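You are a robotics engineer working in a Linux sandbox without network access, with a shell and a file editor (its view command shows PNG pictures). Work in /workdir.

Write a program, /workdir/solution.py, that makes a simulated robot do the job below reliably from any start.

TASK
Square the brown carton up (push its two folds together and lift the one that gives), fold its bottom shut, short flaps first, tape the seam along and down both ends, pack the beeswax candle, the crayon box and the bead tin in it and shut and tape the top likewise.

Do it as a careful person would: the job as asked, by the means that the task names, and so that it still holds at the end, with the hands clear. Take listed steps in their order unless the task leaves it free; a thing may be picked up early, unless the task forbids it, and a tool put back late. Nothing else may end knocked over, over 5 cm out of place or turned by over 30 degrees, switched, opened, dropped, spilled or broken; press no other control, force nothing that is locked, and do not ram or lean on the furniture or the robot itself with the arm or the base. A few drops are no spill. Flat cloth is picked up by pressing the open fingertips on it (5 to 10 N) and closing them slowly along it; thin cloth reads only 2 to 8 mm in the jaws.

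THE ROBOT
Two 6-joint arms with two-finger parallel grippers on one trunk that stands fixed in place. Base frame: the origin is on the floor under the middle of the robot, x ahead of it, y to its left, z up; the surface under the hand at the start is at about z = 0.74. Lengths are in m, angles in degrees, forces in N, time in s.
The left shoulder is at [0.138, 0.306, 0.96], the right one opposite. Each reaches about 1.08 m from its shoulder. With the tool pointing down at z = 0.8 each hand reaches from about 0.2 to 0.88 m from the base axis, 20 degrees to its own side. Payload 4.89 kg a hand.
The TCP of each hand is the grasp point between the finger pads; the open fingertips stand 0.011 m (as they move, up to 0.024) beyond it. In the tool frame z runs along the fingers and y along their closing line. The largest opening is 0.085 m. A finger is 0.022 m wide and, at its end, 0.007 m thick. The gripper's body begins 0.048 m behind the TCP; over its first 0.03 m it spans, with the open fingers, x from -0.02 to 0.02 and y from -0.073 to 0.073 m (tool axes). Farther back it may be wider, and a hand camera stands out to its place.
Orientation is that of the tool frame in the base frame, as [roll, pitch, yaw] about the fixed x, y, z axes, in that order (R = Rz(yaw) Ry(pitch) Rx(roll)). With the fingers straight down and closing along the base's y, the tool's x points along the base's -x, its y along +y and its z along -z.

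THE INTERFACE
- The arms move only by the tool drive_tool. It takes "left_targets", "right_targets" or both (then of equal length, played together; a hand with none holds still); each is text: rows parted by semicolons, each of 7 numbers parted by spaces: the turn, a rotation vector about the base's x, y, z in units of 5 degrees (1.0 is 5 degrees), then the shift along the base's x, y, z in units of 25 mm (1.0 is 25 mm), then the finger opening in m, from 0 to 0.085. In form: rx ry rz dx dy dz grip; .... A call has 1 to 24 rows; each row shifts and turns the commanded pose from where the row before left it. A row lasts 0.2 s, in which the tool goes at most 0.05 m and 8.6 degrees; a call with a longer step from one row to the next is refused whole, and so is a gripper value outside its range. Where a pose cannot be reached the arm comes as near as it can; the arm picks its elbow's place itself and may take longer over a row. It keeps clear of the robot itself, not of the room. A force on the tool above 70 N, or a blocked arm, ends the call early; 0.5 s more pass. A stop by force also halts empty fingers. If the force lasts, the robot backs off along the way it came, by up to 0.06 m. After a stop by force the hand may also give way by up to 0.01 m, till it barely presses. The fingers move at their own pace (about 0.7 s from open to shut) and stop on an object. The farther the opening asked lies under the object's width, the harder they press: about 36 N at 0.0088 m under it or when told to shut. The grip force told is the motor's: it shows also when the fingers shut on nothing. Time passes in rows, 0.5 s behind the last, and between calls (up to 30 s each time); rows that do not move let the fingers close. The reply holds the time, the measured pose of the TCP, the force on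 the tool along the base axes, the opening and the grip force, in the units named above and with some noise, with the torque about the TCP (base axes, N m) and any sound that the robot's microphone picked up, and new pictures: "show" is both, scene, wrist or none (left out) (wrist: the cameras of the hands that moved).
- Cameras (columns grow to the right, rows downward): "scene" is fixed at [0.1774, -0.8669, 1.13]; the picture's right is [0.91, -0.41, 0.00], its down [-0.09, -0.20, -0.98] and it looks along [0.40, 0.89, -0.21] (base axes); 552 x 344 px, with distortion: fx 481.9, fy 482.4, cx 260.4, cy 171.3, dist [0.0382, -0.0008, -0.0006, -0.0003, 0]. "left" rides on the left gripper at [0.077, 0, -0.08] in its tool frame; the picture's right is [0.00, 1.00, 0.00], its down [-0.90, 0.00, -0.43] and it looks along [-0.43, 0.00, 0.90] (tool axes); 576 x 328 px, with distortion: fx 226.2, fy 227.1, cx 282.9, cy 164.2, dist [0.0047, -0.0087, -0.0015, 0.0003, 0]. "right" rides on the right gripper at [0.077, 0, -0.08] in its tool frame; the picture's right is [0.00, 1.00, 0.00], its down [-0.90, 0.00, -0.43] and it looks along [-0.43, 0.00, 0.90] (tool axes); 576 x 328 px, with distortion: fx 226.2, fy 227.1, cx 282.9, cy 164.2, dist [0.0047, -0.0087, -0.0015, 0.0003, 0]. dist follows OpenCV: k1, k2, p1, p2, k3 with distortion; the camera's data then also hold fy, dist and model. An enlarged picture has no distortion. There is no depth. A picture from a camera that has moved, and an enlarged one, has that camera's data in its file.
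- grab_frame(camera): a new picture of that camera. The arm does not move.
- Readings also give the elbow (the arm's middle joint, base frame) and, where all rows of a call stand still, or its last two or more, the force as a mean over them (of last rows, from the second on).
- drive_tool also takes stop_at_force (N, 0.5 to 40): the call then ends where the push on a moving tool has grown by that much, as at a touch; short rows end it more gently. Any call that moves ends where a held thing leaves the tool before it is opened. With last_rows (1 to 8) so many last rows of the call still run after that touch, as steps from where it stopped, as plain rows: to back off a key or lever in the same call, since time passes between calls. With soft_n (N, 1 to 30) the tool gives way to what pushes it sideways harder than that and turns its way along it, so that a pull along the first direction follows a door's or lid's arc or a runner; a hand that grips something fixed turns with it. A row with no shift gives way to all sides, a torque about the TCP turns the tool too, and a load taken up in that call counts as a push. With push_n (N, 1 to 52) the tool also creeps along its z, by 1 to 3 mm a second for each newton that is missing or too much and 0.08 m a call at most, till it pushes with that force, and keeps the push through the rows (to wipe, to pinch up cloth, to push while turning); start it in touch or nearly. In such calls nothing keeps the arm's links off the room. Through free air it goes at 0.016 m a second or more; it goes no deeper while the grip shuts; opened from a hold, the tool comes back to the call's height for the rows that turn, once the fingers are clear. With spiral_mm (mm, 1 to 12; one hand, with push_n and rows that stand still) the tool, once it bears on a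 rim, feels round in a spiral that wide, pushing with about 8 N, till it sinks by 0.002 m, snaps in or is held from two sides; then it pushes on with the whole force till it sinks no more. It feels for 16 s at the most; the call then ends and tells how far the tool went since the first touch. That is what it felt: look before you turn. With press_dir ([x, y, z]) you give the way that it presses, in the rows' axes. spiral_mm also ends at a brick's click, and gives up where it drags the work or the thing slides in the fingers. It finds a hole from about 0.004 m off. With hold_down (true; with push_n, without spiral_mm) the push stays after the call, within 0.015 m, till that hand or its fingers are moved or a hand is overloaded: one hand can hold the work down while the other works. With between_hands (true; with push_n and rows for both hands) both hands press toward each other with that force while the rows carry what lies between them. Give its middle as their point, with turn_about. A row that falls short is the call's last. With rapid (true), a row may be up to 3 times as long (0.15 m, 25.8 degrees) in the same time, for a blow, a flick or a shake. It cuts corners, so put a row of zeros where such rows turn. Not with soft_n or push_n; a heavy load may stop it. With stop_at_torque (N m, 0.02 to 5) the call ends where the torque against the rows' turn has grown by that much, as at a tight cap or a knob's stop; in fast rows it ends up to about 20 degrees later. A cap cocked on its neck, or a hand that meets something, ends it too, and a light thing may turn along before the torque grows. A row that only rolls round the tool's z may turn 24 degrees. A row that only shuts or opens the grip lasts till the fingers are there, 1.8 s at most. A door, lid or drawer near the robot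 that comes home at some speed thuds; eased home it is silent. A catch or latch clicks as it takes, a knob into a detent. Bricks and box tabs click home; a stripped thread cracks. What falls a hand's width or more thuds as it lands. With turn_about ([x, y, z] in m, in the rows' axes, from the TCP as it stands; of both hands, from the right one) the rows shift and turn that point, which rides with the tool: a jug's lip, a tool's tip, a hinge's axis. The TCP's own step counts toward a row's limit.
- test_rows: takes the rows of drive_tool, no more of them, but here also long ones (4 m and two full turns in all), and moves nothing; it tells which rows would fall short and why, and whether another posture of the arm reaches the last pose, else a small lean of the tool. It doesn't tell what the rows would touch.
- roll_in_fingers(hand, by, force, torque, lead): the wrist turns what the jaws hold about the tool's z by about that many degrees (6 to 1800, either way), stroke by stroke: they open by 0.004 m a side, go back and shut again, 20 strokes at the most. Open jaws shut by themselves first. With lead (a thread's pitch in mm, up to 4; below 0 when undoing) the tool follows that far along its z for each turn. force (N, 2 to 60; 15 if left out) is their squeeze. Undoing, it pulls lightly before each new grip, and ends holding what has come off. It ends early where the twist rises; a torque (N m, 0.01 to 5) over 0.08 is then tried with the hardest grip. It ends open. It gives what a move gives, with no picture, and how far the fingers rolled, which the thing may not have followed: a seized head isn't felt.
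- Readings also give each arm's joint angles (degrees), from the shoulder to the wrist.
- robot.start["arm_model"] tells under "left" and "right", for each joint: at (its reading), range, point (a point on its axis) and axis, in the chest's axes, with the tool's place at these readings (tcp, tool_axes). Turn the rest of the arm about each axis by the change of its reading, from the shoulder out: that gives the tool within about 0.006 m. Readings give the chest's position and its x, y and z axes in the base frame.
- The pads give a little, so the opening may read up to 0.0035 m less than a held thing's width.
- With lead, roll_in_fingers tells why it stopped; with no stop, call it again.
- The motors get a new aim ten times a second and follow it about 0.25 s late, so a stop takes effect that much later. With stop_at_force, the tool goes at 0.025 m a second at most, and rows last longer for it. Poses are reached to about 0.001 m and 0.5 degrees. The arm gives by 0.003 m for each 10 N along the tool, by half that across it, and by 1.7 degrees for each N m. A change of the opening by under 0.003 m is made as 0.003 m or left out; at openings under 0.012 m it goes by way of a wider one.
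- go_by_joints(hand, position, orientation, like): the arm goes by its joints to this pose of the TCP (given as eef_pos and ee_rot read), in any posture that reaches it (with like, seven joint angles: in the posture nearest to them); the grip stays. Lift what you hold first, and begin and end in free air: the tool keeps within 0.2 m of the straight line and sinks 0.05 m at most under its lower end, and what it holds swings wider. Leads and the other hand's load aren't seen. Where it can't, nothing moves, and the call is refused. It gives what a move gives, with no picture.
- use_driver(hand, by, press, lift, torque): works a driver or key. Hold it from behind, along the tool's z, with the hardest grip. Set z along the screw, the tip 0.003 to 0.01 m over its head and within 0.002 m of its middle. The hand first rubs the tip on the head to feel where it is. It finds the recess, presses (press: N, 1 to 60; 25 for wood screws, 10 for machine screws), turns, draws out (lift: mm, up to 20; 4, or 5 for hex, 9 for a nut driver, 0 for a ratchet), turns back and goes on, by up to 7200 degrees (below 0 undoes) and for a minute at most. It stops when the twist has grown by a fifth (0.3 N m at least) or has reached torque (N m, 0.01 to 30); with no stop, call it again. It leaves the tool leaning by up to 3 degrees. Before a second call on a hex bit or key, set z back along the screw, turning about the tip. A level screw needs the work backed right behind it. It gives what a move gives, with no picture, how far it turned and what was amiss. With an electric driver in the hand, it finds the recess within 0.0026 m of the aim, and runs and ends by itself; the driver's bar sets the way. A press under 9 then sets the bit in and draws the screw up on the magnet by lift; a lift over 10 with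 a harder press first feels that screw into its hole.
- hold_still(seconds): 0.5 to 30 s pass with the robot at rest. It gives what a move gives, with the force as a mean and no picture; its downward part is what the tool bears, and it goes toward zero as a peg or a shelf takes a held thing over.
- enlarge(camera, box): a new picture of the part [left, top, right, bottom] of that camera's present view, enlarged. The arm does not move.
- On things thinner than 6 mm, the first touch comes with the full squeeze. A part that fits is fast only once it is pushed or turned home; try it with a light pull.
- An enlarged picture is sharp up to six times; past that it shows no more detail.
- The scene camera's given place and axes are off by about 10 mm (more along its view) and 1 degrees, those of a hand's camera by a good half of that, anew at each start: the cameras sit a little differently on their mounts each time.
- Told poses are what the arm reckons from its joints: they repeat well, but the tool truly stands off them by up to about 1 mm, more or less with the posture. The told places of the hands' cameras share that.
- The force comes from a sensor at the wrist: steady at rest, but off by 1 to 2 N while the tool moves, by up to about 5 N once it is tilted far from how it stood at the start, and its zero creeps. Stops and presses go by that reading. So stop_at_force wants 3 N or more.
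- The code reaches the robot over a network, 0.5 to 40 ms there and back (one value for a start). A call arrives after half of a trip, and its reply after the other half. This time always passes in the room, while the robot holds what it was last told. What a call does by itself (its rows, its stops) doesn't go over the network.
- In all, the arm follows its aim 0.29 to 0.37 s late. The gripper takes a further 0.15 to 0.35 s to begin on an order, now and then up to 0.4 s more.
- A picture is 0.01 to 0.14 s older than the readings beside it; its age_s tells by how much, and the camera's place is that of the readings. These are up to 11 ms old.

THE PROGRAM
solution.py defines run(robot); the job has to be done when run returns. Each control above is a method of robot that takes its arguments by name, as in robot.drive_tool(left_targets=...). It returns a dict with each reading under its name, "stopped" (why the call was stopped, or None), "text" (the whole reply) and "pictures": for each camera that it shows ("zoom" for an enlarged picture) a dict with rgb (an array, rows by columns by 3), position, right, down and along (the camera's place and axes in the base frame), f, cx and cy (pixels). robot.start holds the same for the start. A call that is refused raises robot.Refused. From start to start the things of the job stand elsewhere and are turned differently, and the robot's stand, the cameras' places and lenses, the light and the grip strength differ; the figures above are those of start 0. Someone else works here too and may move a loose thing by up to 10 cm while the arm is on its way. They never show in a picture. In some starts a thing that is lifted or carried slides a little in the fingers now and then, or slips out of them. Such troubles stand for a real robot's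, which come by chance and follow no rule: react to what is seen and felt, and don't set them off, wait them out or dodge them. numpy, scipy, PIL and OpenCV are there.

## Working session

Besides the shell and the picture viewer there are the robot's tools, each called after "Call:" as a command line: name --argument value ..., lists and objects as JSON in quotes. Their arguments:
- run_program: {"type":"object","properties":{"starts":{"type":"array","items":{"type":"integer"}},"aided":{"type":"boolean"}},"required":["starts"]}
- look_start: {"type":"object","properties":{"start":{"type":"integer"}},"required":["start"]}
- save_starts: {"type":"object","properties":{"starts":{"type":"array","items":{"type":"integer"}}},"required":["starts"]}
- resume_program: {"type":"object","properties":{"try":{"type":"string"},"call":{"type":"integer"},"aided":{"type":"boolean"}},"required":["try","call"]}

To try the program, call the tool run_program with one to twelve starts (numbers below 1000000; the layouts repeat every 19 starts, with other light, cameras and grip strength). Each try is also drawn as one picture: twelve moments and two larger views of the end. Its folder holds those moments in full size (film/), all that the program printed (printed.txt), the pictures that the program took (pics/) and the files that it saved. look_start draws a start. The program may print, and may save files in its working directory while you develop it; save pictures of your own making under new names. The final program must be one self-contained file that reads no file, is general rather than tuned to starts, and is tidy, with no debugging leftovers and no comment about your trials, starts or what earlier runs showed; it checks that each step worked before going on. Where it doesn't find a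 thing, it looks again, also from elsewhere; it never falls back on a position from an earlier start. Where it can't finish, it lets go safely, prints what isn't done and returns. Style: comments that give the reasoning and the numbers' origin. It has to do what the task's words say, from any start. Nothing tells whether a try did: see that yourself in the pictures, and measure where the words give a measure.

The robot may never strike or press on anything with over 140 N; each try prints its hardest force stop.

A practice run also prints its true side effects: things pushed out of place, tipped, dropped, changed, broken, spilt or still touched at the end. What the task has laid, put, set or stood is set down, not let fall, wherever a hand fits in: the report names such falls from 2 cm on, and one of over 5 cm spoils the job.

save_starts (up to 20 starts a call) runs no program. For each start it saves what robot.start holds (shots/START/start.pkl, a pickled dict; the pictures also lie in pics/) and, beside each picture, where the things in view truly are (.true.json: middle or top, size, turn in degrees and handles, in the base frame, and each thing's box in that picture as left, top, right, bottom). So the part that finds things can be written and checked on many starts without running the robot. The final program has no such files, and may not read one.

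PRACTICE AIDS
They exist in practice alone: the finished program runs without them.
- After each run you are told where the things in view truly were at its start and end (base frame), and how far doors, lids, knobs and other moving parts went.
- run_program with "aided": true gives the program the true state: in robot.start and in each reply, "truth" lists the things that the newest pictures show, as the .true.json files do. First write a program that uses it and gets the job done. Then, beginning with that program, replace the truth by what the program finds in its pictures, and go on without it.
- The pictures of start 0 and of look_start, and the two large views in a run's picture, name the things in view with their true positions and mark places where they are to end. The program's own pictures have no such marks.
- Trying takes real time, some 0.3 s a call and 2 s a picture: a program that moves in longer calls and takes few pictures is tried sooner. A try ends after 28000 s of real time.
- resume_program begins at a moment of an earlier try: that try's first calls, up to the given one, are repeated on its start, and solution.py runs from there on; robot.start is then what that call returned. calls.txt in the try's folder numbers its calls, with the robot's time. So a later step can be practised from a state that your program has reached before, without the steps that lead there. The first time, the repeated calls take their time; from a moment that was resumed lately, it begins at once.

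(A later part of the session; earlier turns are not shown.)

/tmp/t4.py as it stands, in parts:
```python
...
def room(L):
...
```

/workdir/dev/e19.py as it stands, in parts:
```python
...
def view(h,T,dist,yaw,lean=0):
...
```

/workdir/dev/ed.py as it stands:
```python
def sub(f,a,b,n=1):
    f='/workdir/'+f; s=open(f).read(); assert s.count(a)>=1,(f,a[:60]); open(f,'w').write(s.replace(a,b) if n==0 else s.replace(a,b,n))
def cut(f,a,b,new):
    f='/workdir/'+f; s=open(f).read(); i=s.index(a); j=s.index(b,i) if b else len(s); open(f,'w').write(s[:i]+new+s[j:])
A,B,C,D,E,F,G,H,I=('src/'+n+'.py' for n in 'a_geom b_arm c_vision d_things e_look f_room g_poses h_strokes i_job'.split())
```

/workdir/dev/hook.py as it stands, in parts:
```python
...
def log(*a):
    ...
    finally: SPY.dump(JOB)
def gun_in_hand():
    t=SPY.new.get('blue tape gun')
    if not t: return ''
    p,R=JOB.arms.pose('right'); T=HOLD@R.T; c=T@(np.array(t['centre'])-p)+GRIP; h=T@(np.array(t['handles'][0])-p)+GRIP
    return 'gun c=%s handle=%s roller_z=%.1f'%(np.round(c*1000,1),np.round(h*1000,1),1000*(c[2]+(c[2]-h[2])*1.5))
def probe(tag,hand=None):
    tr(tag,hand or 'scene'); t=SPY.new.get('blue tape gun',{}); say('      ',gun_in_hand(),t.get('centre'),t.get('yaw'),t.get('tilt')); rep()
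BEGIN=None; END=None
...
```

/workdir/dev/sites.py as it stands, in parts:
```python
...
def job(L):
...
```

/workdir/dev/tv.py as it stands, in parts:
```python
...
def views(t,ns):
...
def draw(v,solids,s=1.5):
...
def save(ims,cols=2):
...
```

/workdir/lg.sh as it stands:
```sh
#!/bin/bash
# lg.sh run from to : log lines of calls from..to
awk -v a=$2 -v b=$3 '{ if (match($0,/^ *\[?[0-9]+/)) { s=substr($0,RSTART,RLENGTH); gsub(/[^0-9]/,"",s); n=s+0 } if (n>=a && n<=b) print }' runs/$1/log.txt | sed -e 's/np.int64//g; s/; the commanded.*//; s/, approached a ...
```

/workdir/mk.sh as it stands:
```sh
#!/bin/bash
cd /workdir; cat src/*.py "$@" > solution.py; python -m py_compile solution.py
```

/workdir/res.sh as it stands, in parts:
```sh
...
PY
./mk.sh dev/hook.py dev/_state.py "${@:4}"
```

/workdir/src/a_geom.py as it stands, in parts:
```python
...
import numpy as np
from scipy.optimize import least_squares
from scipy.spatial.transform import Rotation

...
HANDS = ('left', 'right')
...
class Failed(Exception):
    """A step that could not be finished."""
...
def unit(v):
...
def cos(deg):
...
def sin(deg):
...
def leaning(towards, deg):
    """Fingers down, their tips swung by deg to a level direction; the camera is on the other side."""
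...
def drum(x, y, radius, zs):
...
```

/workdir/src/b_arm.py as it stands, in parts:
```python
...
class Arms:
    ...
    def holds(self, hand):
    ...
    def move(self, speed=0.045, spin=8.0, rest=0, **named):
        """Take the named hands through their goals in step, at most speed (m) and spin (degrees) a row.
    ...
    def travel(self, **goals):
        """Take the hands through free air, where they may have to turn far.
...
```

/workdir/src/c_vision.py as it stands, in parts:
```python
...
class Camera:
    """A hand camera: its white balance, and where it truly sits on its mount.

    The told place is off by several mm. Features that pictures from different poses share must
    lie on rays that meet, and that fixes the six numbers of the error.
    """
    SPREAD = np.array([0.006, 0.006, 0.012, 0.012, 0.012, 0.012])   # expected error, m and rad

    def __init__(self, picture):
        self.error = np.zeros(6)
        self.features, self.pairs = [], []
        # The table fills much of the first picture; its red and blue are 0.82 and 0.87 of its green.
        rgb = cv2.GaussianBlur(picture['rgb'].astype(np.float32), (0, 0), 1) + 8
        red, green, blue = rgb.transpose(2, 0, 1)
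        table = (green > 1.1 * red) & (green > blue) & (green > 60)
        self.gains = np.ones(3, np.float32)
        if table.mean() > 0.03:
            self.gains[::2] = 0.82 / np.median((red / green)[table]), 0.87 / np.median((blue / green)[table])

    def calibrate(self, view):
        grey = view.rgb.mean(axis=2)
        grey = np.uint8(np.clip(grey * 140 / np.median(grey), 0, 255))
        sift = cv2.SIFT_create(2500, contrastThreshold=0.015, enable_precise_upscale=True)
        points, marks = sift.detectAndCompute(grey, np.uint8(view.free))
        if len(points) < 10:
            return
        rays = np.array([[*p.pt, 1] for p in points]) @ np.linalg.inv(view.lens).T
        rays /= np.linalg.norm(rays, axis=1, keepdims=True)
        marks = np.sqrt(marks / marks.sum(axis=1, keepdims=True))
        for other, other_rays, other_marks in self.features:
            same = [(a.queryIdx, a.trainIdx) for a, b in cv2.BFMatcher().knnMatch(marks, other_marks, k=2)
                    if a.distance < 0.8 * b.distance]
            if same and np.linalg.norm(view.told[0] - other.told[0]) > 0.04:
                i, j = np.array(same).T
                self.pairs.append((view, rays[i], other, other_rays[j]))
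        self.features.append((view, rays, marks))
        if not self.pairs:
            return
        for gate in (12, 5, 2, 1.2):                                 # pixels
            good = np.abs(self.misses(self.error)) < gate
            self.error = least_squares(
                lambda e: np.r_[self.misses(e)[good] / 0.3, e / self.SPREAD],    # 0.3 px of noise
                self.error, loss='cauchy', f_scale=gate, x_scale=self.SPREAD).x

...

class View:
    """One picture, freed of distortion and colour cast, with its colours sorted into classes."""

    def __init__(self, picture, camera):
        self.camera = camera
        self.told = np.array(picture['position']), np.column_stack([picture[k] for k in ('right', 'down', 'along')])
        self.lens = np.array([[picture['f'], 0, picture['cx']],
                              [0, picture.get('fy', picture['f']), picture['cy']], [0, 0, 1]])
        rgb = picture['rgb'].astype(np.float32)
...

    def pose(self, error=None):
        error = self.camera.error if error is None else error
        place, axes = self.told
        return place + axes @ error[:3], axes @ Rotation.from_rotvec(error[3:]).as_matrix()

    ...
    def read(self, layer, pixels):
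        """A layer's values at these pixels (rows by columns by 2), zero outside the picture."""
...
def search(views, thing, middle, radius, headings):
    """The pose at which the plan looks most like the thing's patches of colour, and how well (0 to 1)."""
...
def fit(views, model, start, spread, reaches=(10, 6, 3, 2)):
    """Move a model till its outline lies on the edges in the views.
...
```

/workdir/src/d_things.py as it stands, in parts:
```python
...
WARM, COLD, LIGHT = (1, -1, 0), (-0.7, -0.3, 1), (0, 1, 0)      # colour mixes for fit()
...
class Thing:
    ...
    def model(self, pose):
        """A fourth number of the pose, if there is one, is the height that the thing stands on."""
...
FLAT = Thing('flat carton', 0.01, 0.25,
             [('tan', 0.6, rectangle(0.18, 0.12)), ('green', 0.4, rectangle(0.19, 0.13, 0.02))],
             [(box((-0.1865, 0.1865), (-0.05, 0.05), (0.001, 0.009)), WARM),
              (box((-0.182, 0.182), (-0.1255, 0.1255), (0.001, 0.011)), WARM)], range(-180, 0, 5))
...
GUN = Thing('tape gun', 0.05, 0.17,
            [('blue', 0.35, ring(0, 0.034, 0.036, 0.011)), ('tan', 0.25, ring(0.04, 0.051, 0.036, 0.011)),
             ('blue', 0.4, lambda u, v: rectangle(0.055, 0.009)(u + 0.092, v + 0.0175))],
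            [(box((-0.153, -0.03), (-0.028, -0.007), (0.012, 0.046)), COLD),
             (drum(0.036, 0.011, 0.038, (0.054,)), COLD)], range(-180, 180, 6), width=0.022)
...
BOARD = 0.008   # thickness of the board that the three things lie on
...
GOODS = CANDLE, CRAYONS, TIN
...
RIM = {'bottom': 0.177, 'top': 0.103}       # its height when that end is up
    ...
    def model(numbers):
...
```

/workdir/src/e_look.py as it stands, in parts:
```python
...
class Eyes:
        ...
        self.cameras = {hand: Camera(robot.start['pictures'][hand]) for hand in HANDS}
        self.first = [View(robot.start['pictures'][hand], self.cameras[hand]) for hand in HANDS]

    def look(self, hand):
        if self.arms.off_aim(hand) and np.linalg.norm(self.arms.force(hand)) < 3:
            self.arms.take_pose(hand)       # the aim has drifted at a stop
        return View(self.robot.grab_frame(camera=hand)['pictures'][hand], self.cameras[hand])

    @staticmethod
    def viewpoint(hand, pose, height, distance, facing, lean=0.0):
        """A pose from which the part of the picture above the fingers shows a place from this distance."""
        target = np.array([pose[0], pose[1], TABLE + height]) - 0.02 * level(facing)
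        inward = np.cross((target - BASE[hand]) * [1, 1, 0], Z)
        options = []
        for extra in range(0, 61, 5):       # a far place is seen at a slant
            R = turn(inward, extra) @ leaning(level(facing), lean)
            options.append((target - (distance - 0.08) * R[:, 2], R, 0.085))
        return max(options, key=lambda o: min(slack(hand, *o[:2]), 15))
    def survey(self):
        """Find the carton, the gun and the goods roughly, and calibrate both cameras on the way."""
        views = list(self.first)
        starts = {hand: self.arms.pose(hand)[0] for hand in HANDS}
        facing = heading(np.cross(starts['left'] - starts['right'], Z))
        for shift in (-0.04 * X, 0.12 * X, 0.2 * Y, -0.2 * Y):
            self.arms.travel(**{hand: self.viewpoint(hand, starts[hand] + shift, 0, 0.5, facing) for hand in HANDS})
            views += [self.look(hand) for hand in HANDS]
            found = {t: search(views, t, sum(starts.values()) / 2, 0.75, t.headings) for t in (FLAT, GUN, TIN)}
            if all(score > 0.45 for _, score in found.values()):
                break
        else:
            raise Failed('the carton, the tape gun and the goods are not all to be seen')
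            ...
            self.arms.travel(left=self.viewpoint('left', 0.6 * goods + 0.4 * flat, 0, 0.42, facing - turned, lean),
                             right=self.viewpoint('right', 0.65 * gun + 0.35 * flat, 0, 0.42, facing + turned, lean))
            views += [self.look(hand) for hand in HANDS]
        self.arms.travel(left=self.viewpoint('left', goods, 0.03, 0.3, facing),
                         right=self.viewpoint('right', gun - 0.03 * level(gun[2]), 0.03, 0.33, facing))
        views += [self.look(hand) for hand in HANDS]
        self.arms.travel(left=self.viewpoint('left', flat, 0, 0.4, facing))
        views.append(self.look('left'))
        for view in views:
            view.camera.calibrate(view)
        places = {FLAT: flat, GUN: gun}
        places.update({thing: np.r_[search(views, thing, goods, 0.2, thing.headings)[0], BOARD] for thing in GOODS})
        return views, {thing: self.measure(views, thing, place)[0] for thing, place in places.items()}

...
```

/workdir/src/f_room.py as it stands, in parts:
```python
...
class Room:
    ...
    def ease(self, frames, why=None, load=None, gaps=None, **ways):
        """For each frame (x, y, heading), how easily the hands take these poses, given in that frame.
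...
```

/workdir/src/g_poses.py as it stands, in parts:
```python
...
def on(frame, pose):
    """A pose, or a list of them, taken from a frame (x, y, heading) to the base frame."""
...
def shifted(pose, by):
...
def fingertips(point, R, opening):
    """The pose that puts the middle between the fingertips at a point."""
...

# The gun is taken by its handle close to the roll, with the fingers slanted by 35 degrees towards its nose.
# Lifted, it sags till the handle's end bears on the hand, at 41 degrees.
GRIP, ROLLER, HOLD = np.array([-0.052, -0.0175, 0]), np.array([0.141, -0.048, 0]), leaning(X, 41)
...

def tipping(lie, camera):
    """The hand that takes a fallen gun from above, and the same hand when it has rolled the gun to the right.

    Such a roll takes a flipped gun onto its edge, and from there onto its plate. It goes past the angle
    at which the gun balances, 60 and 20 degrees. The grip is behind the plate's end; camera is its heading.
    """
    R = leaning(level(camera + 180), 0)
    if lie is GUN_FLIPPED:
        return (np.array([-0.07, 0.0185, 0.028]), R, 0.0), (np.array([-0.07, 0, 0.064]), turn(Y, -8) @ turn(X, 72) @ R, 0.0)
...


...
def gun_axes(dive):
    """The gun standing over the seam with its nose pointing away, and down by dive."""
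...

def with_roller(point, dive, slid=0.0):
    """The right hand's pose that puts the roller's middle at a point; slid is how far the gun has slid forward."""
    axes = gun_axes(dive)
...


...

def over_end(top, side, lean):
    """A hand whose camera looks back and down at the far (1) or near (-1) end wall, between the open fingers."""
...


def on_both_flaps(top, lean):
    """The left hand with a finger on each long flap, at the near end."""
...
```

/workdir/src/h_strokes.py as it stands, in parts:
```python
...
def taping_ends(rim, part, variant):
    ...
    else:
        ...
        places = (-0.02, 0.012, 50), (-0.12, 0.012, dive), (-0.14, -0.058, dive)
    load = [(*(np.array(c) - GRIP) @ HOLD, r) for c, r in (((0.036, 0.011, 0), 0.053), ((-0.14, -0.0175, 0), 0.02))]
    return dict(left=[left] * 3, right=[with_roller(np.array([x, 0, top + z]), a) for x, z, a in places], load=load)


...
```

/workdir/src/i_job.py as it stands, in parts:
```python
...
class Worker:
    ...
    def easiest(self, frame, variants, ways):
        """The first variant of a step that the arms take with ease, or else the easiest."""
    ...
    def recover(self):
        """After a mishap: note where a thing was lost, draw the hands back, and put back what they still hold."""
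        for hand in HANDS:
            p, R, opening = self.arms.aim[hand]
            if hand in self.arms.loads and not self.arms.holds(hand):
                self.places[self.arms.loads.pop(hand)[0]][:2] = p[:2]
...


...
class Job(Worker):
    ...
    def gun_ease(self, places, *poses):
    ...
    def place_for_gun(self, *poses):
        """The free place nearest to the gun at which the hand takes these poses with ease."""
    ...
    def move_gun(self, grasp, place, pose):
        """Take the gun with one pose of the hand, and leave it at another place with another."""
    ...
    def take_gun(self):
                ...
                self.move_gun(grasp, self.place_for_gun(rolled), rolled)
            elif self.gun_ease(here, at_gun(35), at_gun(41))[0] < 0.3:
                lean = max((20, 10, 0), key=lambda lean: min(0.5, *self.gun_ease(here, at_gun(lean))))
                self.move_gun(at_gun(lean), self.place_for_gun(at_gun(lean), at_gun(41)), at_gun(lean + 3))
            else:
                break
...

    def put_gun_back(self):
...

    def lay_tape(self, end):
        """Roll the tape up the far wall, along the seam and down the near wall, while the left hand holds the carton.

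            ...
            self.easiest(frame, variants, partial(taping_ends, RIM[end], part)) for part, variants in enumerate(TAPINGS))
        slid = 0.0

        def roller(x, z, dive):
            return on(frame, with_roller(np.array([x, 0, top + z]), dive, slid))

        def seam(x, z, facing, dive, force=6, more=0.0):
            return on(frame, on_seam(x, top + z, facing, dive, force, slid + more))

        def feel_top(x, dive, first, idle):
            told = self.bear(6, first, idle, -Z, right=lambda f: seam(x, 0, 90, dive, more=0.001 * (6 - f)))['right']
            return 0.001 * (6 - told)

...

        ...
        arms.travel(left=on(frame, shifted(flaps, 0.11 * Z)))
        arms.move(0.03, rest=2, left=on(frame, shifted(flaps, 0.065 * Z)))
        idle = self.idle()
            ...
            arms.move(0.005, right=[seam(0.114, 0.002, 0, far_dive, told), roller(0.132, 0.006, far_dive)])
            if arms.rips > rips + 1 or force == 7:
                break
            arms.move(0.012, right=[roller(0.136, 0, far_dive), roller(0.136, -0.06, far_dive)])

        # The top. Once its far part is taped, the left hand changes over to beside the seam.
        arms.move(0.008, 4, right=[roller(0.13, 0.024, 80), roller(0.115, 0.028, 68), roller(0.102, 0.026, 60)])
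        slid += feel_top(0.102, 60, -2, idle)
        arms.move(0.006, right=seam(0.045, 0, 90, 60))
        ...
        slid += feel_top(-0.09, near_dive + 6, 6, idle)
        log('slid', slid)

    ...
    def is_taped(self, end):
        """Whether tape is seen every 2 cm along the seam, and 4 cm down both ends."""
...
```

```bash
cd /workdir && python - <<'E'
import sys; sys.path.insert(0,'dev')
from ed import *
cut(C,'''    """A hand camera: its white balance''','''        # The table fills''','''    """A hand camera: its white balance, and how far it sits from its told place (shift, then turn, in its own axes)."""
    SPREAD = [0.008, 0.008, 0.015, 0.012, 0.012, 0.012]     # that error as the robot's description gives it, m and rad

    def __init__(self, picture):
        self.error = np.zeros(6)
''')
cut(C,'''    def calibrate(self, view):''','''class View:''','\n')
sub(C,'''    def pose(self, error=None):
        error = self.camera.error if error is None else error
        place, axes = self.told
''','''    def pose(self):
        (place, axes), error = self.told, self.camera.error
''')
sub(A,'from scipy.optimize import least_squares\n','')
cut(E,'''        for view in views:
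            view.camera.calibrate(view)''','''    @staticmethod
    def measure''','''        places = {thing: search(views, thing, near, 0.05, thing.headings)[0] for thing, near in ((FLAT, flat), (GUN, gun))}
        places.update({thing: np.r_[search(views, thing, goods, 0.2, thing.headings)[0], BOARD] for thing in GOODS})
        return views, self.calibrate(views, places)

    def calibrate(self, views, places):
        """Find where the cameras truly sit, and the things' exact places, from the things' known sizes."""
        def all_places(numbers):
            return {thing: np.r_[place, places[thing][3:]] for thing, place in zip(places, numbers[12:].reshape(-1, 3))}

        def scene(numbers):
            for camera, error in zip(self.cameras.values(), numbers[:12].reshape(2, 6)):
                camera.error = error
            return [solid for thing, place in all_places(numbers).items() for solid in thing.model(place)]

        start = np.concatenate([np.zeros(12)] + [place[:3] for place in places.values()])
        numbers, confirmed = fit(views, scene, start, Camera.SPREAD * 2 + [0.02, 0.02, 8] * len(places), (16, 12, 9, 6, 4, 3, 2))
        log('calibrated', confirmed, numbers[:12], list(all_places(numbers).values()))
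        if confirmed < 0.7:
            raise Failed('the pictures do not agree on where the things are')
        return all_places(numbers)

''')
sub(E,'"""Find the carton, the gun and the goods roughly, and calibrate both cameras on the way."""','"""Find the carton, the gun and the goods, and look at them from all sides; returns the views and the places."""')
sub(E,'''        views = list(self.first)
        starts = {hand: self.arms.pose(hand)[0] for hand in HANDS}
''','''        views, self.first = self.first, []      # a second survey begins afresh: a thing may have been moved
        starts = {hand: np.array(self.robot.start[hand + '_eef_pos']) for hand in HANDS}
''')
cut(I,'''        for hand in HANDS:
            p, R, opening = self.arms.aim[hand]
            if hand in self.arms.loads and not''','''        for hand in HANDS:
            with contextlib.suppress(OutOfReach):
                self.arms.rise''','''        for hand in [hand for hand in self.arms.loads if not self.arms.holds(hand)]:
            self.places[self.arms.loads.pop(hand)[0]][:2] = self.arms.pose(hand)[0][:2]
        for hand in [hand for hand in HANDS if hand not in self.arms.loads]:
            p, R, opening = self.arms.aim[hand]
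            with contextlib.suppress(OutOfReach):
                self.arms.move(0.015, **{hand: (p - 0.04 * R[:, 2], R, opening)})
''')
E
grep -n "STEP" runs/049_start42/log.txt runs/049_start47/log.txt | grep gun; cat > dev/e31.py <<'E'
def main(job):
    end='bottom'; self=job
    frame, top, arms = self.carton, RIM[end] + 0.0045, self.arms
    def roller(x, z, dive): return on(frame, with_roller(np.array([x, 0, top + z]), dive, 0))
    flaps=on_both_flaps(top,40)
    arms.travel(left=on(frame, shifted(flaps, 0.11 * Z)))
    arms.move(0.01, left=on(frame, shifted(flaps, -0.009 * Z)))
    arms.travel(right=roller(0.135, 0.06, 75)); probe('a','left')
    arms.move(right=roller(0.14, 0.02, 100)); probe('b','left')
    arms.move(right=roller(0.14, 0.02, 90)); probe('c','left')
    arms.move(right=roller(0.12, 0.03, 60)); probe('d','left')
    arms.move(0.01, left=on(frame, shifted(on_both_flaps(top,60), -0.009 * Z)))
    probe('e','left')
    arms.move(right=roller(0.14, 0.02, 90)); probe('f','left')
E
./res.sh 049_start42 76 - dev/e31.py
```

```text
runs/049_start42/log.txt:43:[75 t=138] STEP gun
runs/049_start42/log.txt:88:[161 t=303] STEP gun
runs/049_start42/log.txt:132:[223 t=424] STEP put the gun back after taping the bottom
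runs/049_start42/log.txt:208:[348 t=648] STEP gun
runs/049_start42/log.txt:253:[434 t=808] STEP gun
runs/049_start42/log.txt:303:[502 t=936] STEP put the gun back after taping the top
runs/049_start47/log.txt:44:[75 t=139] STEP gun
runs/049_start47/log.txt:89:[153 t=288] STEP gun
runs/049_start47/log.txt:134:[220 t=418] STEP put the gun back after taping the bottom
runs/049_start47/log.txt:210:[342 t=635] STEP gun
runs/049_start47/log.txt:256:[406 t=760] STEP put the gun back after taping the topstate from runs/049_start42/state_75.pkz
```

```bash
cd /workdir && ./res.sh 049_start42 75 - dev/e31.py
```

```text
state from runs/049_start42/state_75.pkz
```

Call:
resume_program --try "049_start42" --call 75 --aided true

```text
start 42: the program ran to its end; ended at 154 s after 14 calls; force stops 0; side effects: parcel back bottom is still touched; parcel front bottom is still touched; parcel gun is still touched; picture: runs/050_start42/film.png
truly, at the start (base frame, m): brown carton middle [0.709, 0.089, 0.742], turned -104.0 degrees; beeswax candle middle [0.56, 0.315, 0.765], turned -50.0 degrees; brown carton inside top [0.666, 0.1, 0.818], turned -104.0 degrees; crayon box middle [0.627, 0.371, 0.763], turned -50.0 degrees; bead tin middle [0.695, 0.428, 0.763], turned -50.0 degrees; red project board middle [0.627, 0.371, 0.744], turned -50.0 degrees; brown carton back bottom flap middle [0.585, -0.034, 0.751], turned to 0.0 degrees (shut 90.0, open 0.0); brown carton back wall middle [0.671, -0.056, 0.751], turned to 178.0 degrees (shut 90.0, open 0.0); brown carton front bottom flap middle [0.623, 0.111, 0.742], turned to 0.0 degrees (shut 90.0, open 0.0); brown carton left bottom flap middle [0.635, 0.144, 0.748], turned to 0.0 degrees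 (shut 90.0, open 0.0); brown carton left wall middle [0.717, 0.123, 0.748], turned to 2.0 degrees (shut 90.0, open 0.0); brown carton back top flap middle [0.758, -0.079, 0.751], turned to 0.0 degrees (shut 90.0, open 0.0); brown carton front top flap middle [0.795, 0.067, 0.742], turned to 0.0 degrees (shut 90.0, open 0.0); brown carton left top flap middle [0.8, 0.102, 0.748], turned to 0.0 degrees (shut 90.0, open 0.0); blue tape gun middle [0.677, -0.279, 0.769], turned 0.0 degrees
truly, at the end (base frame, m): brown carton middle [0.635, 0.124, 0.866], turned -179.0 degrees; beeswax candle middle [0.56, 0.315, 0.765], turned -50.0 degrees; brown carton inside top [0.636, 0.047, 0.911], turned -179.0 degrees; crayon box middle [0.627, 0.371, 0.763], turned -50.0 degrees; bead tin middle [0.695, 0.428, 0.763], turned -50.0 degrees; brown carton right bottom flap middle [0.559, 0.045, 0.913], turned to 89.7 degrees (shut 90.0, open 0.0); brown carton right wall middle [0.521, 0.046, 0.866], turned to 87.4 degrees (shut 90.0, open 0.0); blue tape gun middle [0.822, 0.039, 1.079], turned -85.0 degrees; brown carton back bottom flap middle [0.63, 0.008, 0.917], turned to 89.6 degrees (shut 90.0, open 0.0); brown carton front bottom flap middle [0.636, 0.086, 0.917], turned to 90.0 degrees (shut 90.0, open 0.0); brown carton back wall middle [0.63, -0.03, 0.866], turned to 92.6 degrees (shut 90.0, open 0.0); brown carton right top flap middle [0.521, 0.046, 0.781], turned to 0.0 degrees (shut 90.0, open 0.0); brown carton left bottom flap middle [0.707, 0.049, 0.913], turned to 89.7 degrees (shut 90.0, open 0.0); brown carton front top flap middle [0.635, 0.123, 0.778], turned to 1.7 degrees (shut 90.0, open 0.0); brown carton left wall middle [0.745, 0.048, 0.866],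 turned to 87.4 degrees (shut 90.0, open 0.0); brown carton left top flap middle [0.745, 0.048, 0.782], turned to 0.0 degrees (shut 90.0, open 0.0)
truly, parts that move: brown carton back bottom flap turns from 90 (shut) to 0 (open) degrees: 0 at the start, -0.1 to 90 on the way, 89.6 at the end; brown carton back wall turns from 90 (shut) to 0 (open) degrees: 178 at the start, 45 to 178 on the way, 92.6 at the end; brown carton front bottom flap turns from 90 (shut) to 0 (open) degrees: 0 at the start, 0 to 90 on the way, 90 at the end; brown carton left bottom flap turns from 90 (shut) to 0 (open) degrees: 0 at the start, 0 to 96.5 on the way, 89.7 at the end; brown carton left wall turns from 90 (shut) to 0 (open) degrees: 2 at the start, 2 to 135.1 on the way, 87.4 at the end; brown carton back top flap turns from 90 (shut) to 0 (open) degrees: 0 at the start, 0 to 6.4 on the way, 1.3 at the end; brown carton front top flap turns from 90 (shut) to 0 (open) degrees: 0 at the start, -0.5 to 3 on the way, 1.7 at the end; brown carton left top flap turns from 90 (shut) to 0 (open) degrees: 0 at the start, 0 to 0 on the way, 0 at the end
```

```bash
cd /workdir && ./lg.sh 050_start42 0 999 120 | grep 'gun c\|^ *\[[0-9]*\] '| cut -c1-100; python dev/pk.py 3 0.9 050_start42 79 81 83 85 87 89
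```

```text
   [79] a true: backB=88 backT=1 backW=93 frontB=89 frontT=2 leftB=90 leftW=87 rightB=90 rightT=0 ri
       gun c=[ 3.7 -0.6  3. ] handle=[-89.  -17.9  -2.7] roller_z=11.6 [0.779, 0.04, 1.127] -12.0 87
   [81] b true: backB=89 backT=1 backW=93 frontB=90 frontT=2 leftB=90 leftW=87 rightB=90 rightT=0 ri
       gun c=[ 4.  -0.4  3. ] handle=[-89.3 -17.9  -2.3] roller_z=11.0 [0.845, 0.04, 1.069] -160.0 8
   [83] c true: backB=89 backT=1 backW=93 frontB=90 frontT=2 leftB=90 leftW=87 rightB=90 rightT=0 ri
       gun c=[ 3.8 -0.7  3. ] handle=[-89.2 -17.9  -2. ] roller_z=10.6 [0.821, 0.039, 1.079] -93.0 8
   [85] d true: backB=89 backT=1 backW=93 frontB=90 frontT=2 leftB=90 leftW=87 rightB=90 rightT=0 ri
       gun c=[ 4.  -0.2  3.8] handle=[-89.3 -18.5  -1.6] roller_z=11.9 [0.726, 0.039, 1.094] -7.0 87
   [87] e true: backB=90 backT=1 backW=93 frontB=90 frontT=2 leftB=90 leftT=0 leftW=87 rightW=87 c=[
       gun c=[ 4.1 -0.4  3.7] handle=[-89.2 -18.2  -2.2] roller_z=12.6 [0.726, 0.039, 1.094] -7.0 87
   [89] f true: backB=90 backT=1 backW=93 frontB=90 frontT=2 leftB=90 leftT=0 leftW=87 rightB=90 rig
       gun c=[ 4.1 -0.1  3.6] handle=[-89.  -17.6  -2.6] roller_z=12.9 [0.822, 0.039, 1.079] -85.0 8
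```

View /workdir/m.png

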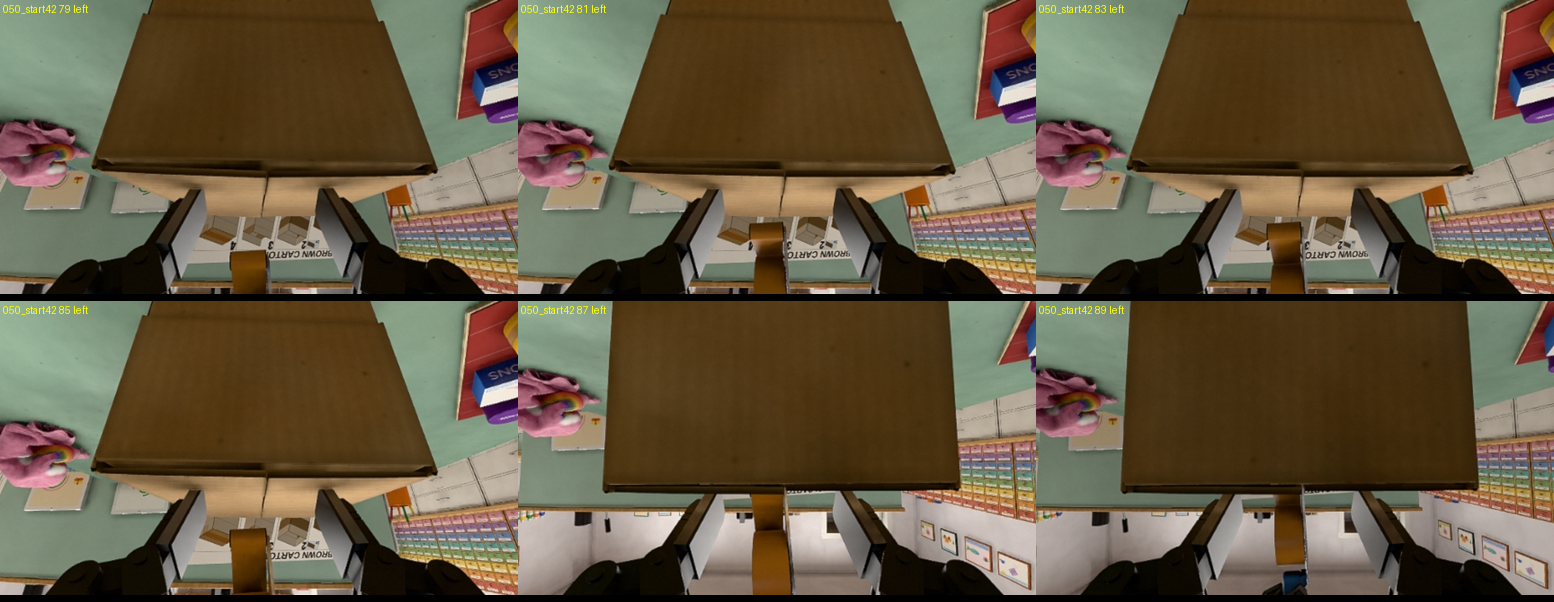

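```bash
cd /workdir && python - <<'E'
import sys; sys.path.insert(0,'dev')
from ed import *
cut(G,'# The gun is taken by its handle','def tipping','''# How the hand holds the gun: where along the handle, how high over its middle, and the fingers' slant towards
# its nose. It is taken close to the roll. Lifted, it sags till the handle's end bears on the hand, 6 degrees on.
TAKEN, HELD = np.array([-0.052, 0, 35]), np.array([-0.052, 0, 41])
ROLLER = np.array([0.141, -0.048, 0.029])


def at_gun(hold):
    """The hand at the handle, in the frame of the lying gun."""
    return np.array([hold[0], -0.0175, 0.029 + hold[1]]), leaning(X, hold[2]), 0.0


def gun_in_hand(hand_pose, hold):
    """Model of the held gun: its handle, its roll, and the roller with the tape around it."""
    p, R, _ = at_gun(hold)
    solids = (GUN.solids[0], (drum(0.036, 0.011, 0.052, (0.005, 0.053)), WARM), (drum(*ROLLER[:2], 0.0125, (0.005, 0.053)), WARM))
    return [(hand_pose[0] + (solid - p) @ R @ hand_pose[1].T, mix) for solid, mix in solids]


''')
cut(G,'def with_roller','def over_end','''def with_roller(point, dive, hold=HELD):
    """The right hand's pose that puts the roller's middle at a point."""
    axes, (p, R, opening) = gun_axes(dive), at_gun(hold)
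    return point + axes @ (p - ROLLER), axes @ R, opening


def on_seam(x, z, facing, dive, force, hold):
    """The roller pressed on the carton at (x, z), where its face looks away from the robot (0), up (90) or back (180).

    Arm and grip give 0.4 mm a newton along the gun, and 1.5 mm across it.
    """
    normal, lever = cos(facing) * X + sin(facing) * Z, unit(gun_axes(dive) @ (ROLLER - at_gun(hold)[0]))
    give = 0.0015 * normal - 0.0011 * lever * (lever @ normal)
    return with_roller(np.array([x, 0, z]) + 0.012 * normal - force * give, dive, hold)


def showing_gun(top, lean):
    """The left hand, open, looks along the seam at the gun that stands over the far end."""
    left = fingertips([-0.08, 0, top + 0.35 - 0.004 * lean], leaning(X, lean), 0.085)
    return dict(left=[left], right=[with_roller(np.array([0.135, 0, top + 0.05]), 80)])


''')
sub(G,'''    load = [(*(np.array(c) - GRIP) @ HOLD, r) for c, r in (((0.036, 0.011, 0), 0.053), ((-0.14, -0.0175, 0), 0.02))]
''','''    p, R, _ = at_gun(HELD)
    load = [(*(middle - p) @ R, radius) for middle, radius in (([0.036, 0.011, 0.029], 0.053), ([-0.14, -0.0175, 0.029], 0.02))]
''')
sub(I,'at_gun(35)','at_gun(TAKEN)',0); sub(I,'at_gun(41)','at_gun(HELD)',0)
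sub(I,'''                lean = max((20, 10, 0), key=lambda lean: min(0.5, *self.gun_ease(here, at_gun(lean))))
                self.move_gun(at_gun(lean), self.place_for_gun(at_gun(lean), at_gun(HELD)), at_gun(lean + 3))
''','''                hold = max((TAKEN - less * Z for less in (15, 25, 35)), key=lambda h: min(0.5, *self.gun_ease(here, at_gun(h))))
                self.move_gun(at_gun(hold), self.place_for_gun(at_gun(hold), at_gun(HELD)), at_gun(hold + 3 * Z))
''')
sub(I,'''    def lay_tape(self, end):''','''    def measure_hold(self, top):
        """See how the gun sits in the fingers. Tape does not catch under a roller that is 3 degrees askew."""
        poses = showing_gun(top, self.easiest(self.carton, (60, 50, 40), partial(showing_gun, top)))
        for hand in HANDS:
            self.arms.travel(**{hand: on(self.carton, poses[hand][0])})
        model = partial(gun_in_hand, self.arms.pose('right'))
        hold, confirmed = fit([self.eyes.look('left')], model, HELD, (0.008, 0.004, 5), (16, 10, 6, 3, 2))
        log('hold', hold, confirmed)
        if confirmed < 0.4 or np.any(np.abs(hold - HELD) > (0.02, 0.01, 9)):
            raise Failed('the tape gun does not sit in the fingers as it should')
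        self.arms.loads['right'] = GUN, on(self.gun_home, at_gun(hold))
        return hold

    def lay_tape(self, end):''')
sub(I,'''        slid = 0.0

''','''        hold = self.measure_hold(top)

''')
sub(I,'dive, slid))','dive, hold))'); sub(I,'force, slid + more))','force, hold - more * X))')
sub(I,'return 0.001 * (6 - told)','return 0.001 * (told - 6) * X'); sub(I,'slid += feel','hold += feel',0)
sub(I,"log('slid', slid)","log('slid', hold)")
sub(I,'''        arms.travel(left=on(frame, shifted(flaps, 0.11 * Z)))
        arms.move(0.03, rest=2,''','''        arms.move(0.03, rest=2,''')
sub(I,'''        arms.travel(right=roller(0.135, 0.06, 75))
''','')
sub(I,'''            if arms.rips > rips + 1 or force == 7:
                break
            arms.move(0.012, right=[roller(0.136, 0, far_dive), roller(0.136, -0.06, far_dive)])
''','''            if arms.rips > rips + 1:
                break
            arms.move(0.012, right=[roller(0.136, 0, far_dive), roller(0.136, -0.06, far_dive)])
        else:
            raise Failed('the tape does not catch')
''')
s=open('dev/hook.py').read()
s=s.replace('def gun_in_hand():','def gun_truth():').replace('gun_in_hand(),','gun_truth(),').replace("T=HOLD@R.T;","GRIP=np.array([-0.052,-0.0175,0]); T=leaning(X,41)@R.T;")
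s=s.replace("return 'gun c=%s handle=%s roller_z=%.1f'%(np.round(c*1000,1),np.round(h*1000,1),1000*(c[2]+(c[2]-h[2])*1.5))","return 'true hold [%.4f %.4f %.1f]'%(-0.052-c[0],-(h[2]+(c[2]-h[2])*.45),41-np.degrees(np.arctan2(c[2]-h[2],.094)))")
open('dev/hook.py','w').write(s)
E
./mk.sh dev/hook.py; cat > /tmp/t22.py <<'E'
import sys; sys.path.insert(0,'/workdir/dev')
from sites import *
import glob
for d in sorted(glob.glob('/workdir/runs/049*')):
    D=pickle.load(open(d+'/survey.pkl','rb')); j=job(0); j.room.__dict__.update(D['room']); o=[]
    for rim in RIM.values():
        for lean in (60,50,40):
            why={}; e=j.room.ease(D['job']['site'],why,**showing_gun(rim+0.0045,lean))[0]; o.append(f"{e:.1f}({min(why,key=lambda k:why[k].min())[:8]})")
    print(d[-2:],*o)
E
python /tmp/t22.py
cat > dev/e31.py <<'E'
def main(job):
    top=RIM['bottom']+0.0045
    job.measure_hold(top); probe('a','left')
    for lean in (50,40):
        job.arms.travel(left=on(job.carton,showing_gun(top,lean)['left'][0])); probe('a','left')
E
./res.sh 049_start42 75 - dev/e31.py
```

```text
39 2.8(right re) 2.8(right re) 2.8(right re) 2.8(right re) 2.8(right re) 2.8(right re)
40 2.9(right re) 2.9(right re) 2.9(right re) 2.9(right re) 2.9(right re) 2.9(right re)
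41 2.7(right re) 2.7(right re) 2.7(right re) 2.7(right re) 2.7(right re) 2.7(right re)
42 2.6(right re) 2.6(right re) 2.6(right re) 2.6(right re) 2.6(right re) 2.6(right re)
43 2.9(right re) 2.9(right re) 2.9(right re) 2.9(right re) 2.9(right re) 2.9(right re)
44 2.4(left rea) 2.9(right re) 2.9(right re) 1.9(left rea) 2.5(left rea) 2.9(right re)
45 2.7(right re) 2.7(right re) 2.7(right re) 2.7(right re) 2.7(right re) 2.7(right re)
46 -0.2(arms) -2.2(arms) -2.8(arms) 2.2(arms) 1.2(arms) -0.9(arms)
47 2.5(right re) 2.5(right re) 2.5(right re) 2.6(right re) 2.6(right re) 2.6(right re)
48 2.7(right re) 2.7(right re) 2.7(right re) 2.7(right re) 2.7(right re) 2.7(right re)
49 2.8(right re) 2.8(right re) 2.8(right re) 2.8(right re) 2.8(right re) 2.8(right re)
51 2.0(right re) 2.0(right re) 2.0(right re) 2.4(right re) 2.4(right re) 2.4(right re)Traceback (most recent call last):
  File "<stdin>", line 45, in <module>
  File "/workdir/dev/ed.py", line 2, in sub
    f='/workdir/'+f; s=open(f).read(); assert s.count(a)>=1,(f,a[:60]); open(f,'w').write(s.replace(a,b) if n==0 else s.replace(a,b,n))
                                              ^^^^^^^^^^^^^
AssertionError: ('/workdir/src/g_poses.py', '    load = [(*(np.array(c) - GRIP) @ HOLD, r) for c, r in ((')
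state from runs/049_start42/state_75.pkz
```

Call:
resume_program --try "049_start42" --call 75 --aided true

```text
start 42: the program ran to its end; ended at 138 s after 0 calls; force stops 0; side effects: parcel gun is still touched; picture: runs/051_start42/film.png
truly, at the start (base frame, m): brown carton middle [0.709, 0.089, 0.742], turned -104.0 degrees; beeswax candle middle [0.56, 0.315, 0.765], turned -50.0 degrees; brown carton inside top [0.666, 0.1, 0.818], turned -104.0 degrees; crayon box middle [0.627, 0.371, 0.763], turned -50.0 degrees; bead tin middle [0.695, 0.428, 0.763], turned -50.0 degrees; red project board middle [0.627, 0.371, 0.744], turned -50.0 degrees; brown carton back bottom flap middle [0.585, -0.034, 0.751], turned to 0.0 degrees (shut 90.0, open 0.0); brown carton back wall middle [0.671, -0.056, 0.751], turned to 178.0 degrees (shut 90.0, open 0.0); brown carton front bottom flap middle [0.623, 0.111, 0.742], turned to 0.0 degrees (shut 90.0, open 0.0); brown carton left bottom flap middle [0.635, 0.144, 0.748], turned to 0.0 degrees (shut 90.0, open 0.0); brown carton left wall middle [0.717, 0.123, 0.748], turned to 2.0 degrees (shut 90.0, open 0.0); brown carton back top flap middle [0.758, -0.079, 0.751], turned to 0.0 degrees (shut 90.0, open 0.0); brown carton front top flap middle [0.795, 0.067, 0.742], turned to 0.0 degrees (shut 90.0, open 0.0); brown carton left top flap middle [0.8, 0.102, 0.748], turned to 0.0 degrees (shut 90.0, open 0.0); blue tape gun middle [0.677, -0.279, 0.769], turned 0.0 degrees
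truly, at the end (base frame, m): brown carton middle [0.635, 0.124, 0.866], turned -180.0 degrees; beeswax candle middle [0.56, 0.315, 0.765], turned -50.0 degrees; crayon box middle [0.627, 0.371, 0.763], turned -50.0 degrees; bead tin middle [0.695, 0.428, 0.763], turned -50.0 degrees; blue tape gun middle [0.68, -0.281, 1.044], turned 0.0 degrees; brown carton front bottom flap middle [0.635, 0.095, 0.942], turned to 48.4 degrees (shut 90.0, open 0.0); brown carton back bottom flap middle [0.63, -0.003, 0.945], turned to 43.9 degrees (shut 90.0, open 0.0); brown carton back wall middle [0.63, -0.03, 0.866], turned to 92.3 degrees (shut 90.0, open 0.0); brown carton right bottom flap middle [0.559, 0.045, 0.914], turned to 88.5 degrees (shut 90.0, open 0.0); brown carton left bottom flap middle [0.706, 0.049, 0.914], turned to 88.6 degrees (shut 90.0, open 0.0); brown carton back top flap middle [0.63, -0.029, 0.778], turned to 1.0 degrees (shut 90.0, open 0.0); brown carton right wall middle [0.521, 0.046, 0.866], turned to 87.7 degrees (shut 90.0, open 0.0); pink t-shirt middle [0.861, -0.457, 0.772], its own corners (two of the hem, then the upper outer ends) [[0.759, -0.484, 0.742], [0.848, -0.499, 0.741], [0.933, -0.529, 0.743], [0.823, -0.364, 0.741]], the middle of its top edge [0.957, -0.423, 0.749], 23% lying open; brown carton left wall middle [0.745, 0.047, 0.866], turned to 87.7 degrees (shut 90.0, open 0.0); brown carton right top flap middle [0.521, 0.046, 0.782], turned to 0.0 degrees (shut 90.0, open 0.0); brown carton left top flap middle [0.745, 0.047, 0.782], turned to 0.0 degrees (shut 90.0, open 0.0)
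truly, parts that move: brown carton back bottom flap turns from 90 (shut) to 0 (open) degrees: 0 at the start, 0 to 43.9 on the way, 43.9 at the end; brown carton back wall turns from 90 (shut) to 0 (open) degrees: 178 at the start, 92.3 to 178 on the way, 92.3 at the end; brown carton front bottom flap turns from 90 (shut) to 0 (open) degrees: 0 at the start, 0 to 48.4 on the way, 48.4 at the end; brown carton left bottom flap turns from 90 (shut) to 0 (open) degrees: 0 at the start, 0 to 88.6 on the way, 88.6 at the end; brown carton left wall turns from 90 (shut) to 0 (open) degrees: 2 at the start, 2 to 87.7 on the way, 87.7 at the end; brown carton back top flap turns from 90 (shut) to 0 (open) degrees: 0 at the start, 0 to 1 on the way, 1 at the end; brown carton front top flap turns from 90 (shut) to 0 (open) degrees: 0 at the start, 0 to 0 on the way, 0 at the end; brown carton left top flap turns from 90 (shut) to 0 (open) degrees: 0 at the start, 0 to 0 on the way, 0 at the end
y: main(JOB)
         ~~~~^^^^^
  File "solution.py", line 1772, in main
    job.measure_hold(top); probe('a','left')
    ^^^^^^^^^^^^^^^^
AttributeError: 'Job' object has no attribute 'measure_hold'
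```

```bash
cd /workdir && grep hold runs/051_start42/log.txt | cut -c1-100; cat > /tmp/t24.py <<'E'
import sys; sys.path.insert(0,'/workdir/dev')
from tv import *
t='051_start42'; D,V=views(t,range(76,99)); ims=[]
for v,p in zip(V,[p for p in D['pics'] if p['n'] in range(76,99) and p['cam'] in HANDS]):
    r=p['reading']; model=partial(gun_in_hand,(np.array(r['right_eef_pos']),Rotation.from_euler('xyz',r['right_ee_rot'],degrees=True).as_matrix()))
    h,c=fit([v],model,HELD,(0.008,0.004,5),(16,10,6,3,2)); print(p['n'],h,c); ims.append(draw(v,[s for s,_ in model(h)],2.2)[:,400:860])
save(ims[1:],3)
E
python /tmp/t24.py
```

```text
AttributeError: 'Job' object has no attribute 'measure_hold'Traceback (most recent call last):
  File "/tmp/t24.py", line 7, in <module>
    save(ims[1:],3)
    ~~~~^^^^^^^^^^^
  File "/workdir/dev/tv.py", line 16, in save
    Image.fromarray(np.vstack([np.hstack(ims[i:i+cols]) for i in range(0,len(ims),cols)])).save('/workdir/m.png')
                    ~~~~~~~~~^^^^^^^^^^^^^^^^^^^^^^^^^^^^^^^^^^^^^^^^^^^^^^^^^^^^^^^^^^^^
    return _nx.concatenate(arrs, 0, dtype=dtype, casting=casting)
           ~~~~~~~~~~~~~~~^^^^^^^^^^^^^^^^^^^^^^^^^^^^^^^^^^^^^^^
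ValueError: need at least one array to concatenate
```

View /workdir/m.png

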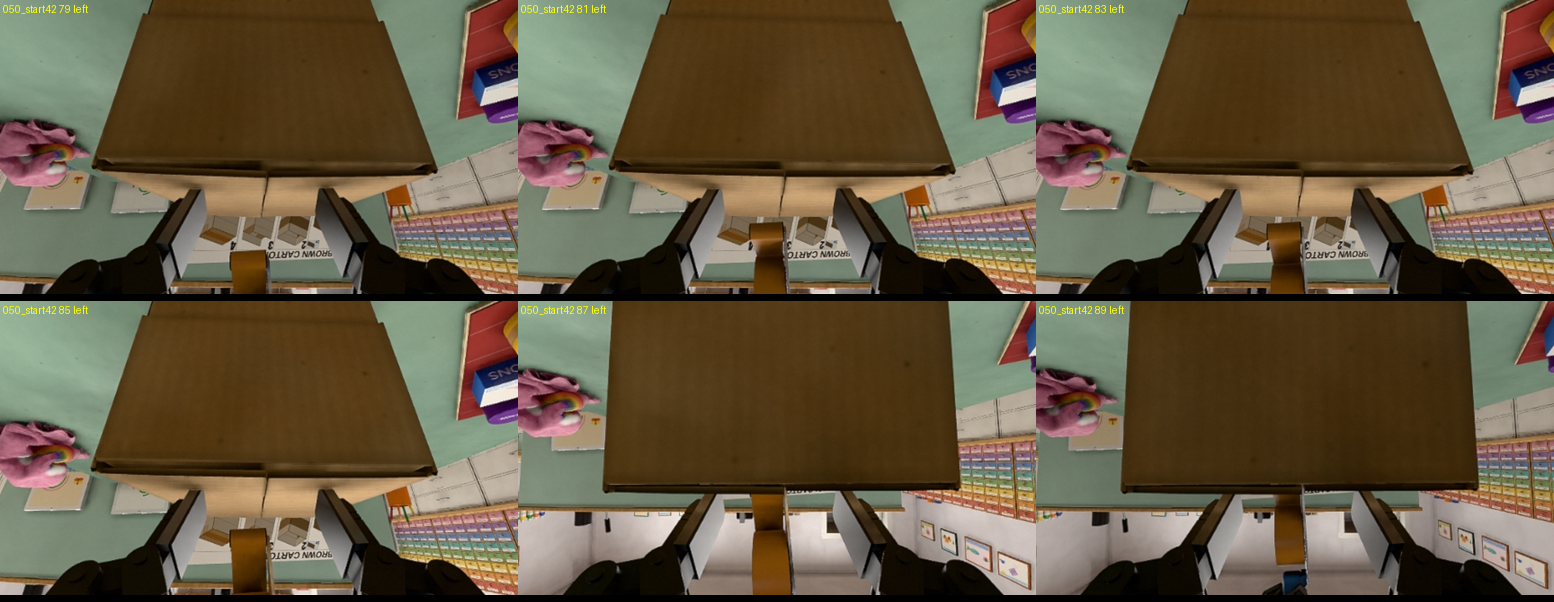

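```bash
cd /workdir && python - <<'E' && ./mk.sh dev/hook.py && cat > /tmp/t22.py <<'E2' && python /tmp/t22.py
import sys; sys.path.insert(0,'dev')
from ed import *
sub(H,'''    load = [(*(np.array(c) - GRIP) @ HOLD, r) for c, r in (((0.036, 0.011, 0), 0.053), ((-0.14, -0.0175, 0), 0.02))]
''','''    p, R, _ = at_gun(HELD)
    load = [(*(middle - p) @ R, radius) for middle, radius in (([0.036, 0.011, 0.029], 0.053), ([-0.14, -0.0175, 0.029], 0.02))]
''') if 'GRIP' in open(H).read() else None
sub(I,'at_gun(35)','at_gun(TAKEN)',0); sub(I,'at_gun(41)','at_gun(HELD)',0)
sub(I,'''                lean = max((20, 10, 0), key=lambda lean: min(0.5, *self.gun_ease(here, at_gun(lean))))
                self.move_gun(at_gun(lean), self.place_for_gun(at_gun(lean), at_gun(HELD)), at_gun(lean + 3))
''','''                hold = max((TAKEN - less * Z for less in (15, 25, 35)), key=lambda h: min(0.5, *self.gun_ease(here, at_gun(h))))
                self.move_gun(at_gun(hold), self.place_for_gun(at_gun(hold), at_gun(HELD)), at_gun(hold + 3 * Z))
''')
sub(I,'''    def lay_tape(self, end):''','''    def measure_hold(self, top):
        """See how the gun sits in the fingers. Tape does not catch under a roller that is 3 degrees askew."""
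        self.arms.travel(left=on(self.carton, facing_gun(top)))
        self.arms.travel(right=on(self.carton, with_roller(np.array([0.135, 0, top + 0.06]), 80)))
        model = partial(gun_in_hand, self.arms.pose('right'))
        hold, confirmed = fit([self.eyes.look('left')], model, HELD, (0.008, 0.004, 5), (16, 10, 6, 3, 2))
        log('hold', hold, confirmed)
        if confirmed < 0.4 or np.any(np.abs(hold - HELD) > (0.02, 0.01, 9)):
            raise Failed('the tape gun does not sit in the fingers as it should')
        self.arms.loads['right'] = GUN, on(self.gun_home, at_gun(hold))
        return hold

    def lay_tape(self, end):''')
cut(G,'def showing_gun','def over_end','''def facing_gun(top):
    """The left hand over the near end; its camera looks along the seam, between the open fingers."""
    return fingertips([-0.08, 0.025, top + 0.11], leaning(X, 60), 0.085)


''')
sub(I,'''        slid = 0.0

''','''        hold = self.measure_hold(top)

''')
sub(I,'dive, slid))','dive, hold))'); sub(I,'force, slid + more))','force, hold - more * X))')
sub(I,'return 0.001 * (6 - told)','return 0.001 * (told - 6) * X'); sub(I,'slid += feel','hold += feel',0)
sub(I,"log('slid', slid)","log('slid', hold)")
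sub(I,'''        arms.travel(left=on(frame, shifted(flaps, 0.11 * Z)))
        arms.move(0.03, rest=2,''','''        arms.move(0.03, rest=2,''')
sub(I,'''        arms.travel(right=roller(0.135, 0.06, 75))
''','')
sub(I,'''            if arms.rips > rips + 1 or force == 7:
                break
            arms.move(0.012, right=[roller(0.136, 0, far_dive), roller(0.136, -0.06, far_dive)])
''','''            if arms.rips > rips + 1:
                break
            arms.move(0.012, right=[roller(0.136, 0, far_dive), roller(0.136, -0.06, far_dive)])
        else:
            raise Failed('the tape does not catch')
''')
s=open('dev/hook.py').read()
s=s.replace('def gun_in_hand():','def gun_truth():').replace('gun_in_hand(),','gun_truth(),').replace("T=HOLD@R.T;","GRIP=np.array([-0.052,-0.0175,0]); T=leaning(X,41)@R.T;")
s=s.replace("return 'gun c=%s handle=%s roller_z=%.1f'%(np.round(c*1000,1),np.round(h*1000,1),1000*(c[2]+(c[2]-h[2])*1.5))","return 'true hold [%.4f %.4f %.1f]'%(-0.052-c[0],-(h[2]+(c[2]-h[2])*.45),41-np.degrees(np.arctan2(c[2]-h[2],.094)))")
open('dev/hook.py','w').write(s)
E
import sys; sys.path.insert(0,'/workdir/dev')
from sites import *
import glob
for d in sorted(glob.glob('/workdir/runs/049*')):
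    D=pickle.load(open(d+'/survey.pkl','rb')); j=job(0); j.room.__dict__.update(D['room']); o=[]
    for rim in RIM.values():
        top=rim+0.0045; why={}; e=j.room.ease(D['job']['site'],why,left=[facing_gun(top)],right=[with_roller(np.array([0.135, 0, top + 0.06]), 80)])[0]; o.append(f"{e:.1f}({min(why,key=lambda k:why[k].min())[:8]})")
    print(d[-2:],*o,end='; ')
E2
grep -n 'GRIP\|HOLD\b' src/*; cat > dev/e31.py <<'E'
def main(job):
    top=RIM['bottom']+0.0045
    job.lay_tape('bottom'); job.put_gun_back(); job.is_taped('bottom')
E
./res.sh 049_start42 75 - dev/e31.py
```

```text
39 2.8(right re) 2.6(left rea); 40 2.9(right re) 2.9(right re); 41 2.7(right re) 2.7(right re); 42 2.6(right re) 2.6(right re); 43 2.9(right re) 2.9(right re); 44 2.0(left rea) 1.5(left rea); 45 2.7(right re) 2.7(right re); 46 -0.0(arms) 2.4(right re); 47 2.4(right re) 2.6(right re); 48 2.7(right re) 2.7(right re); 49 2.8(right re) 2.4(left rea); 51 1.9(right re) 2.4(right re); state from runs/049_start42/state_75.pkz
```

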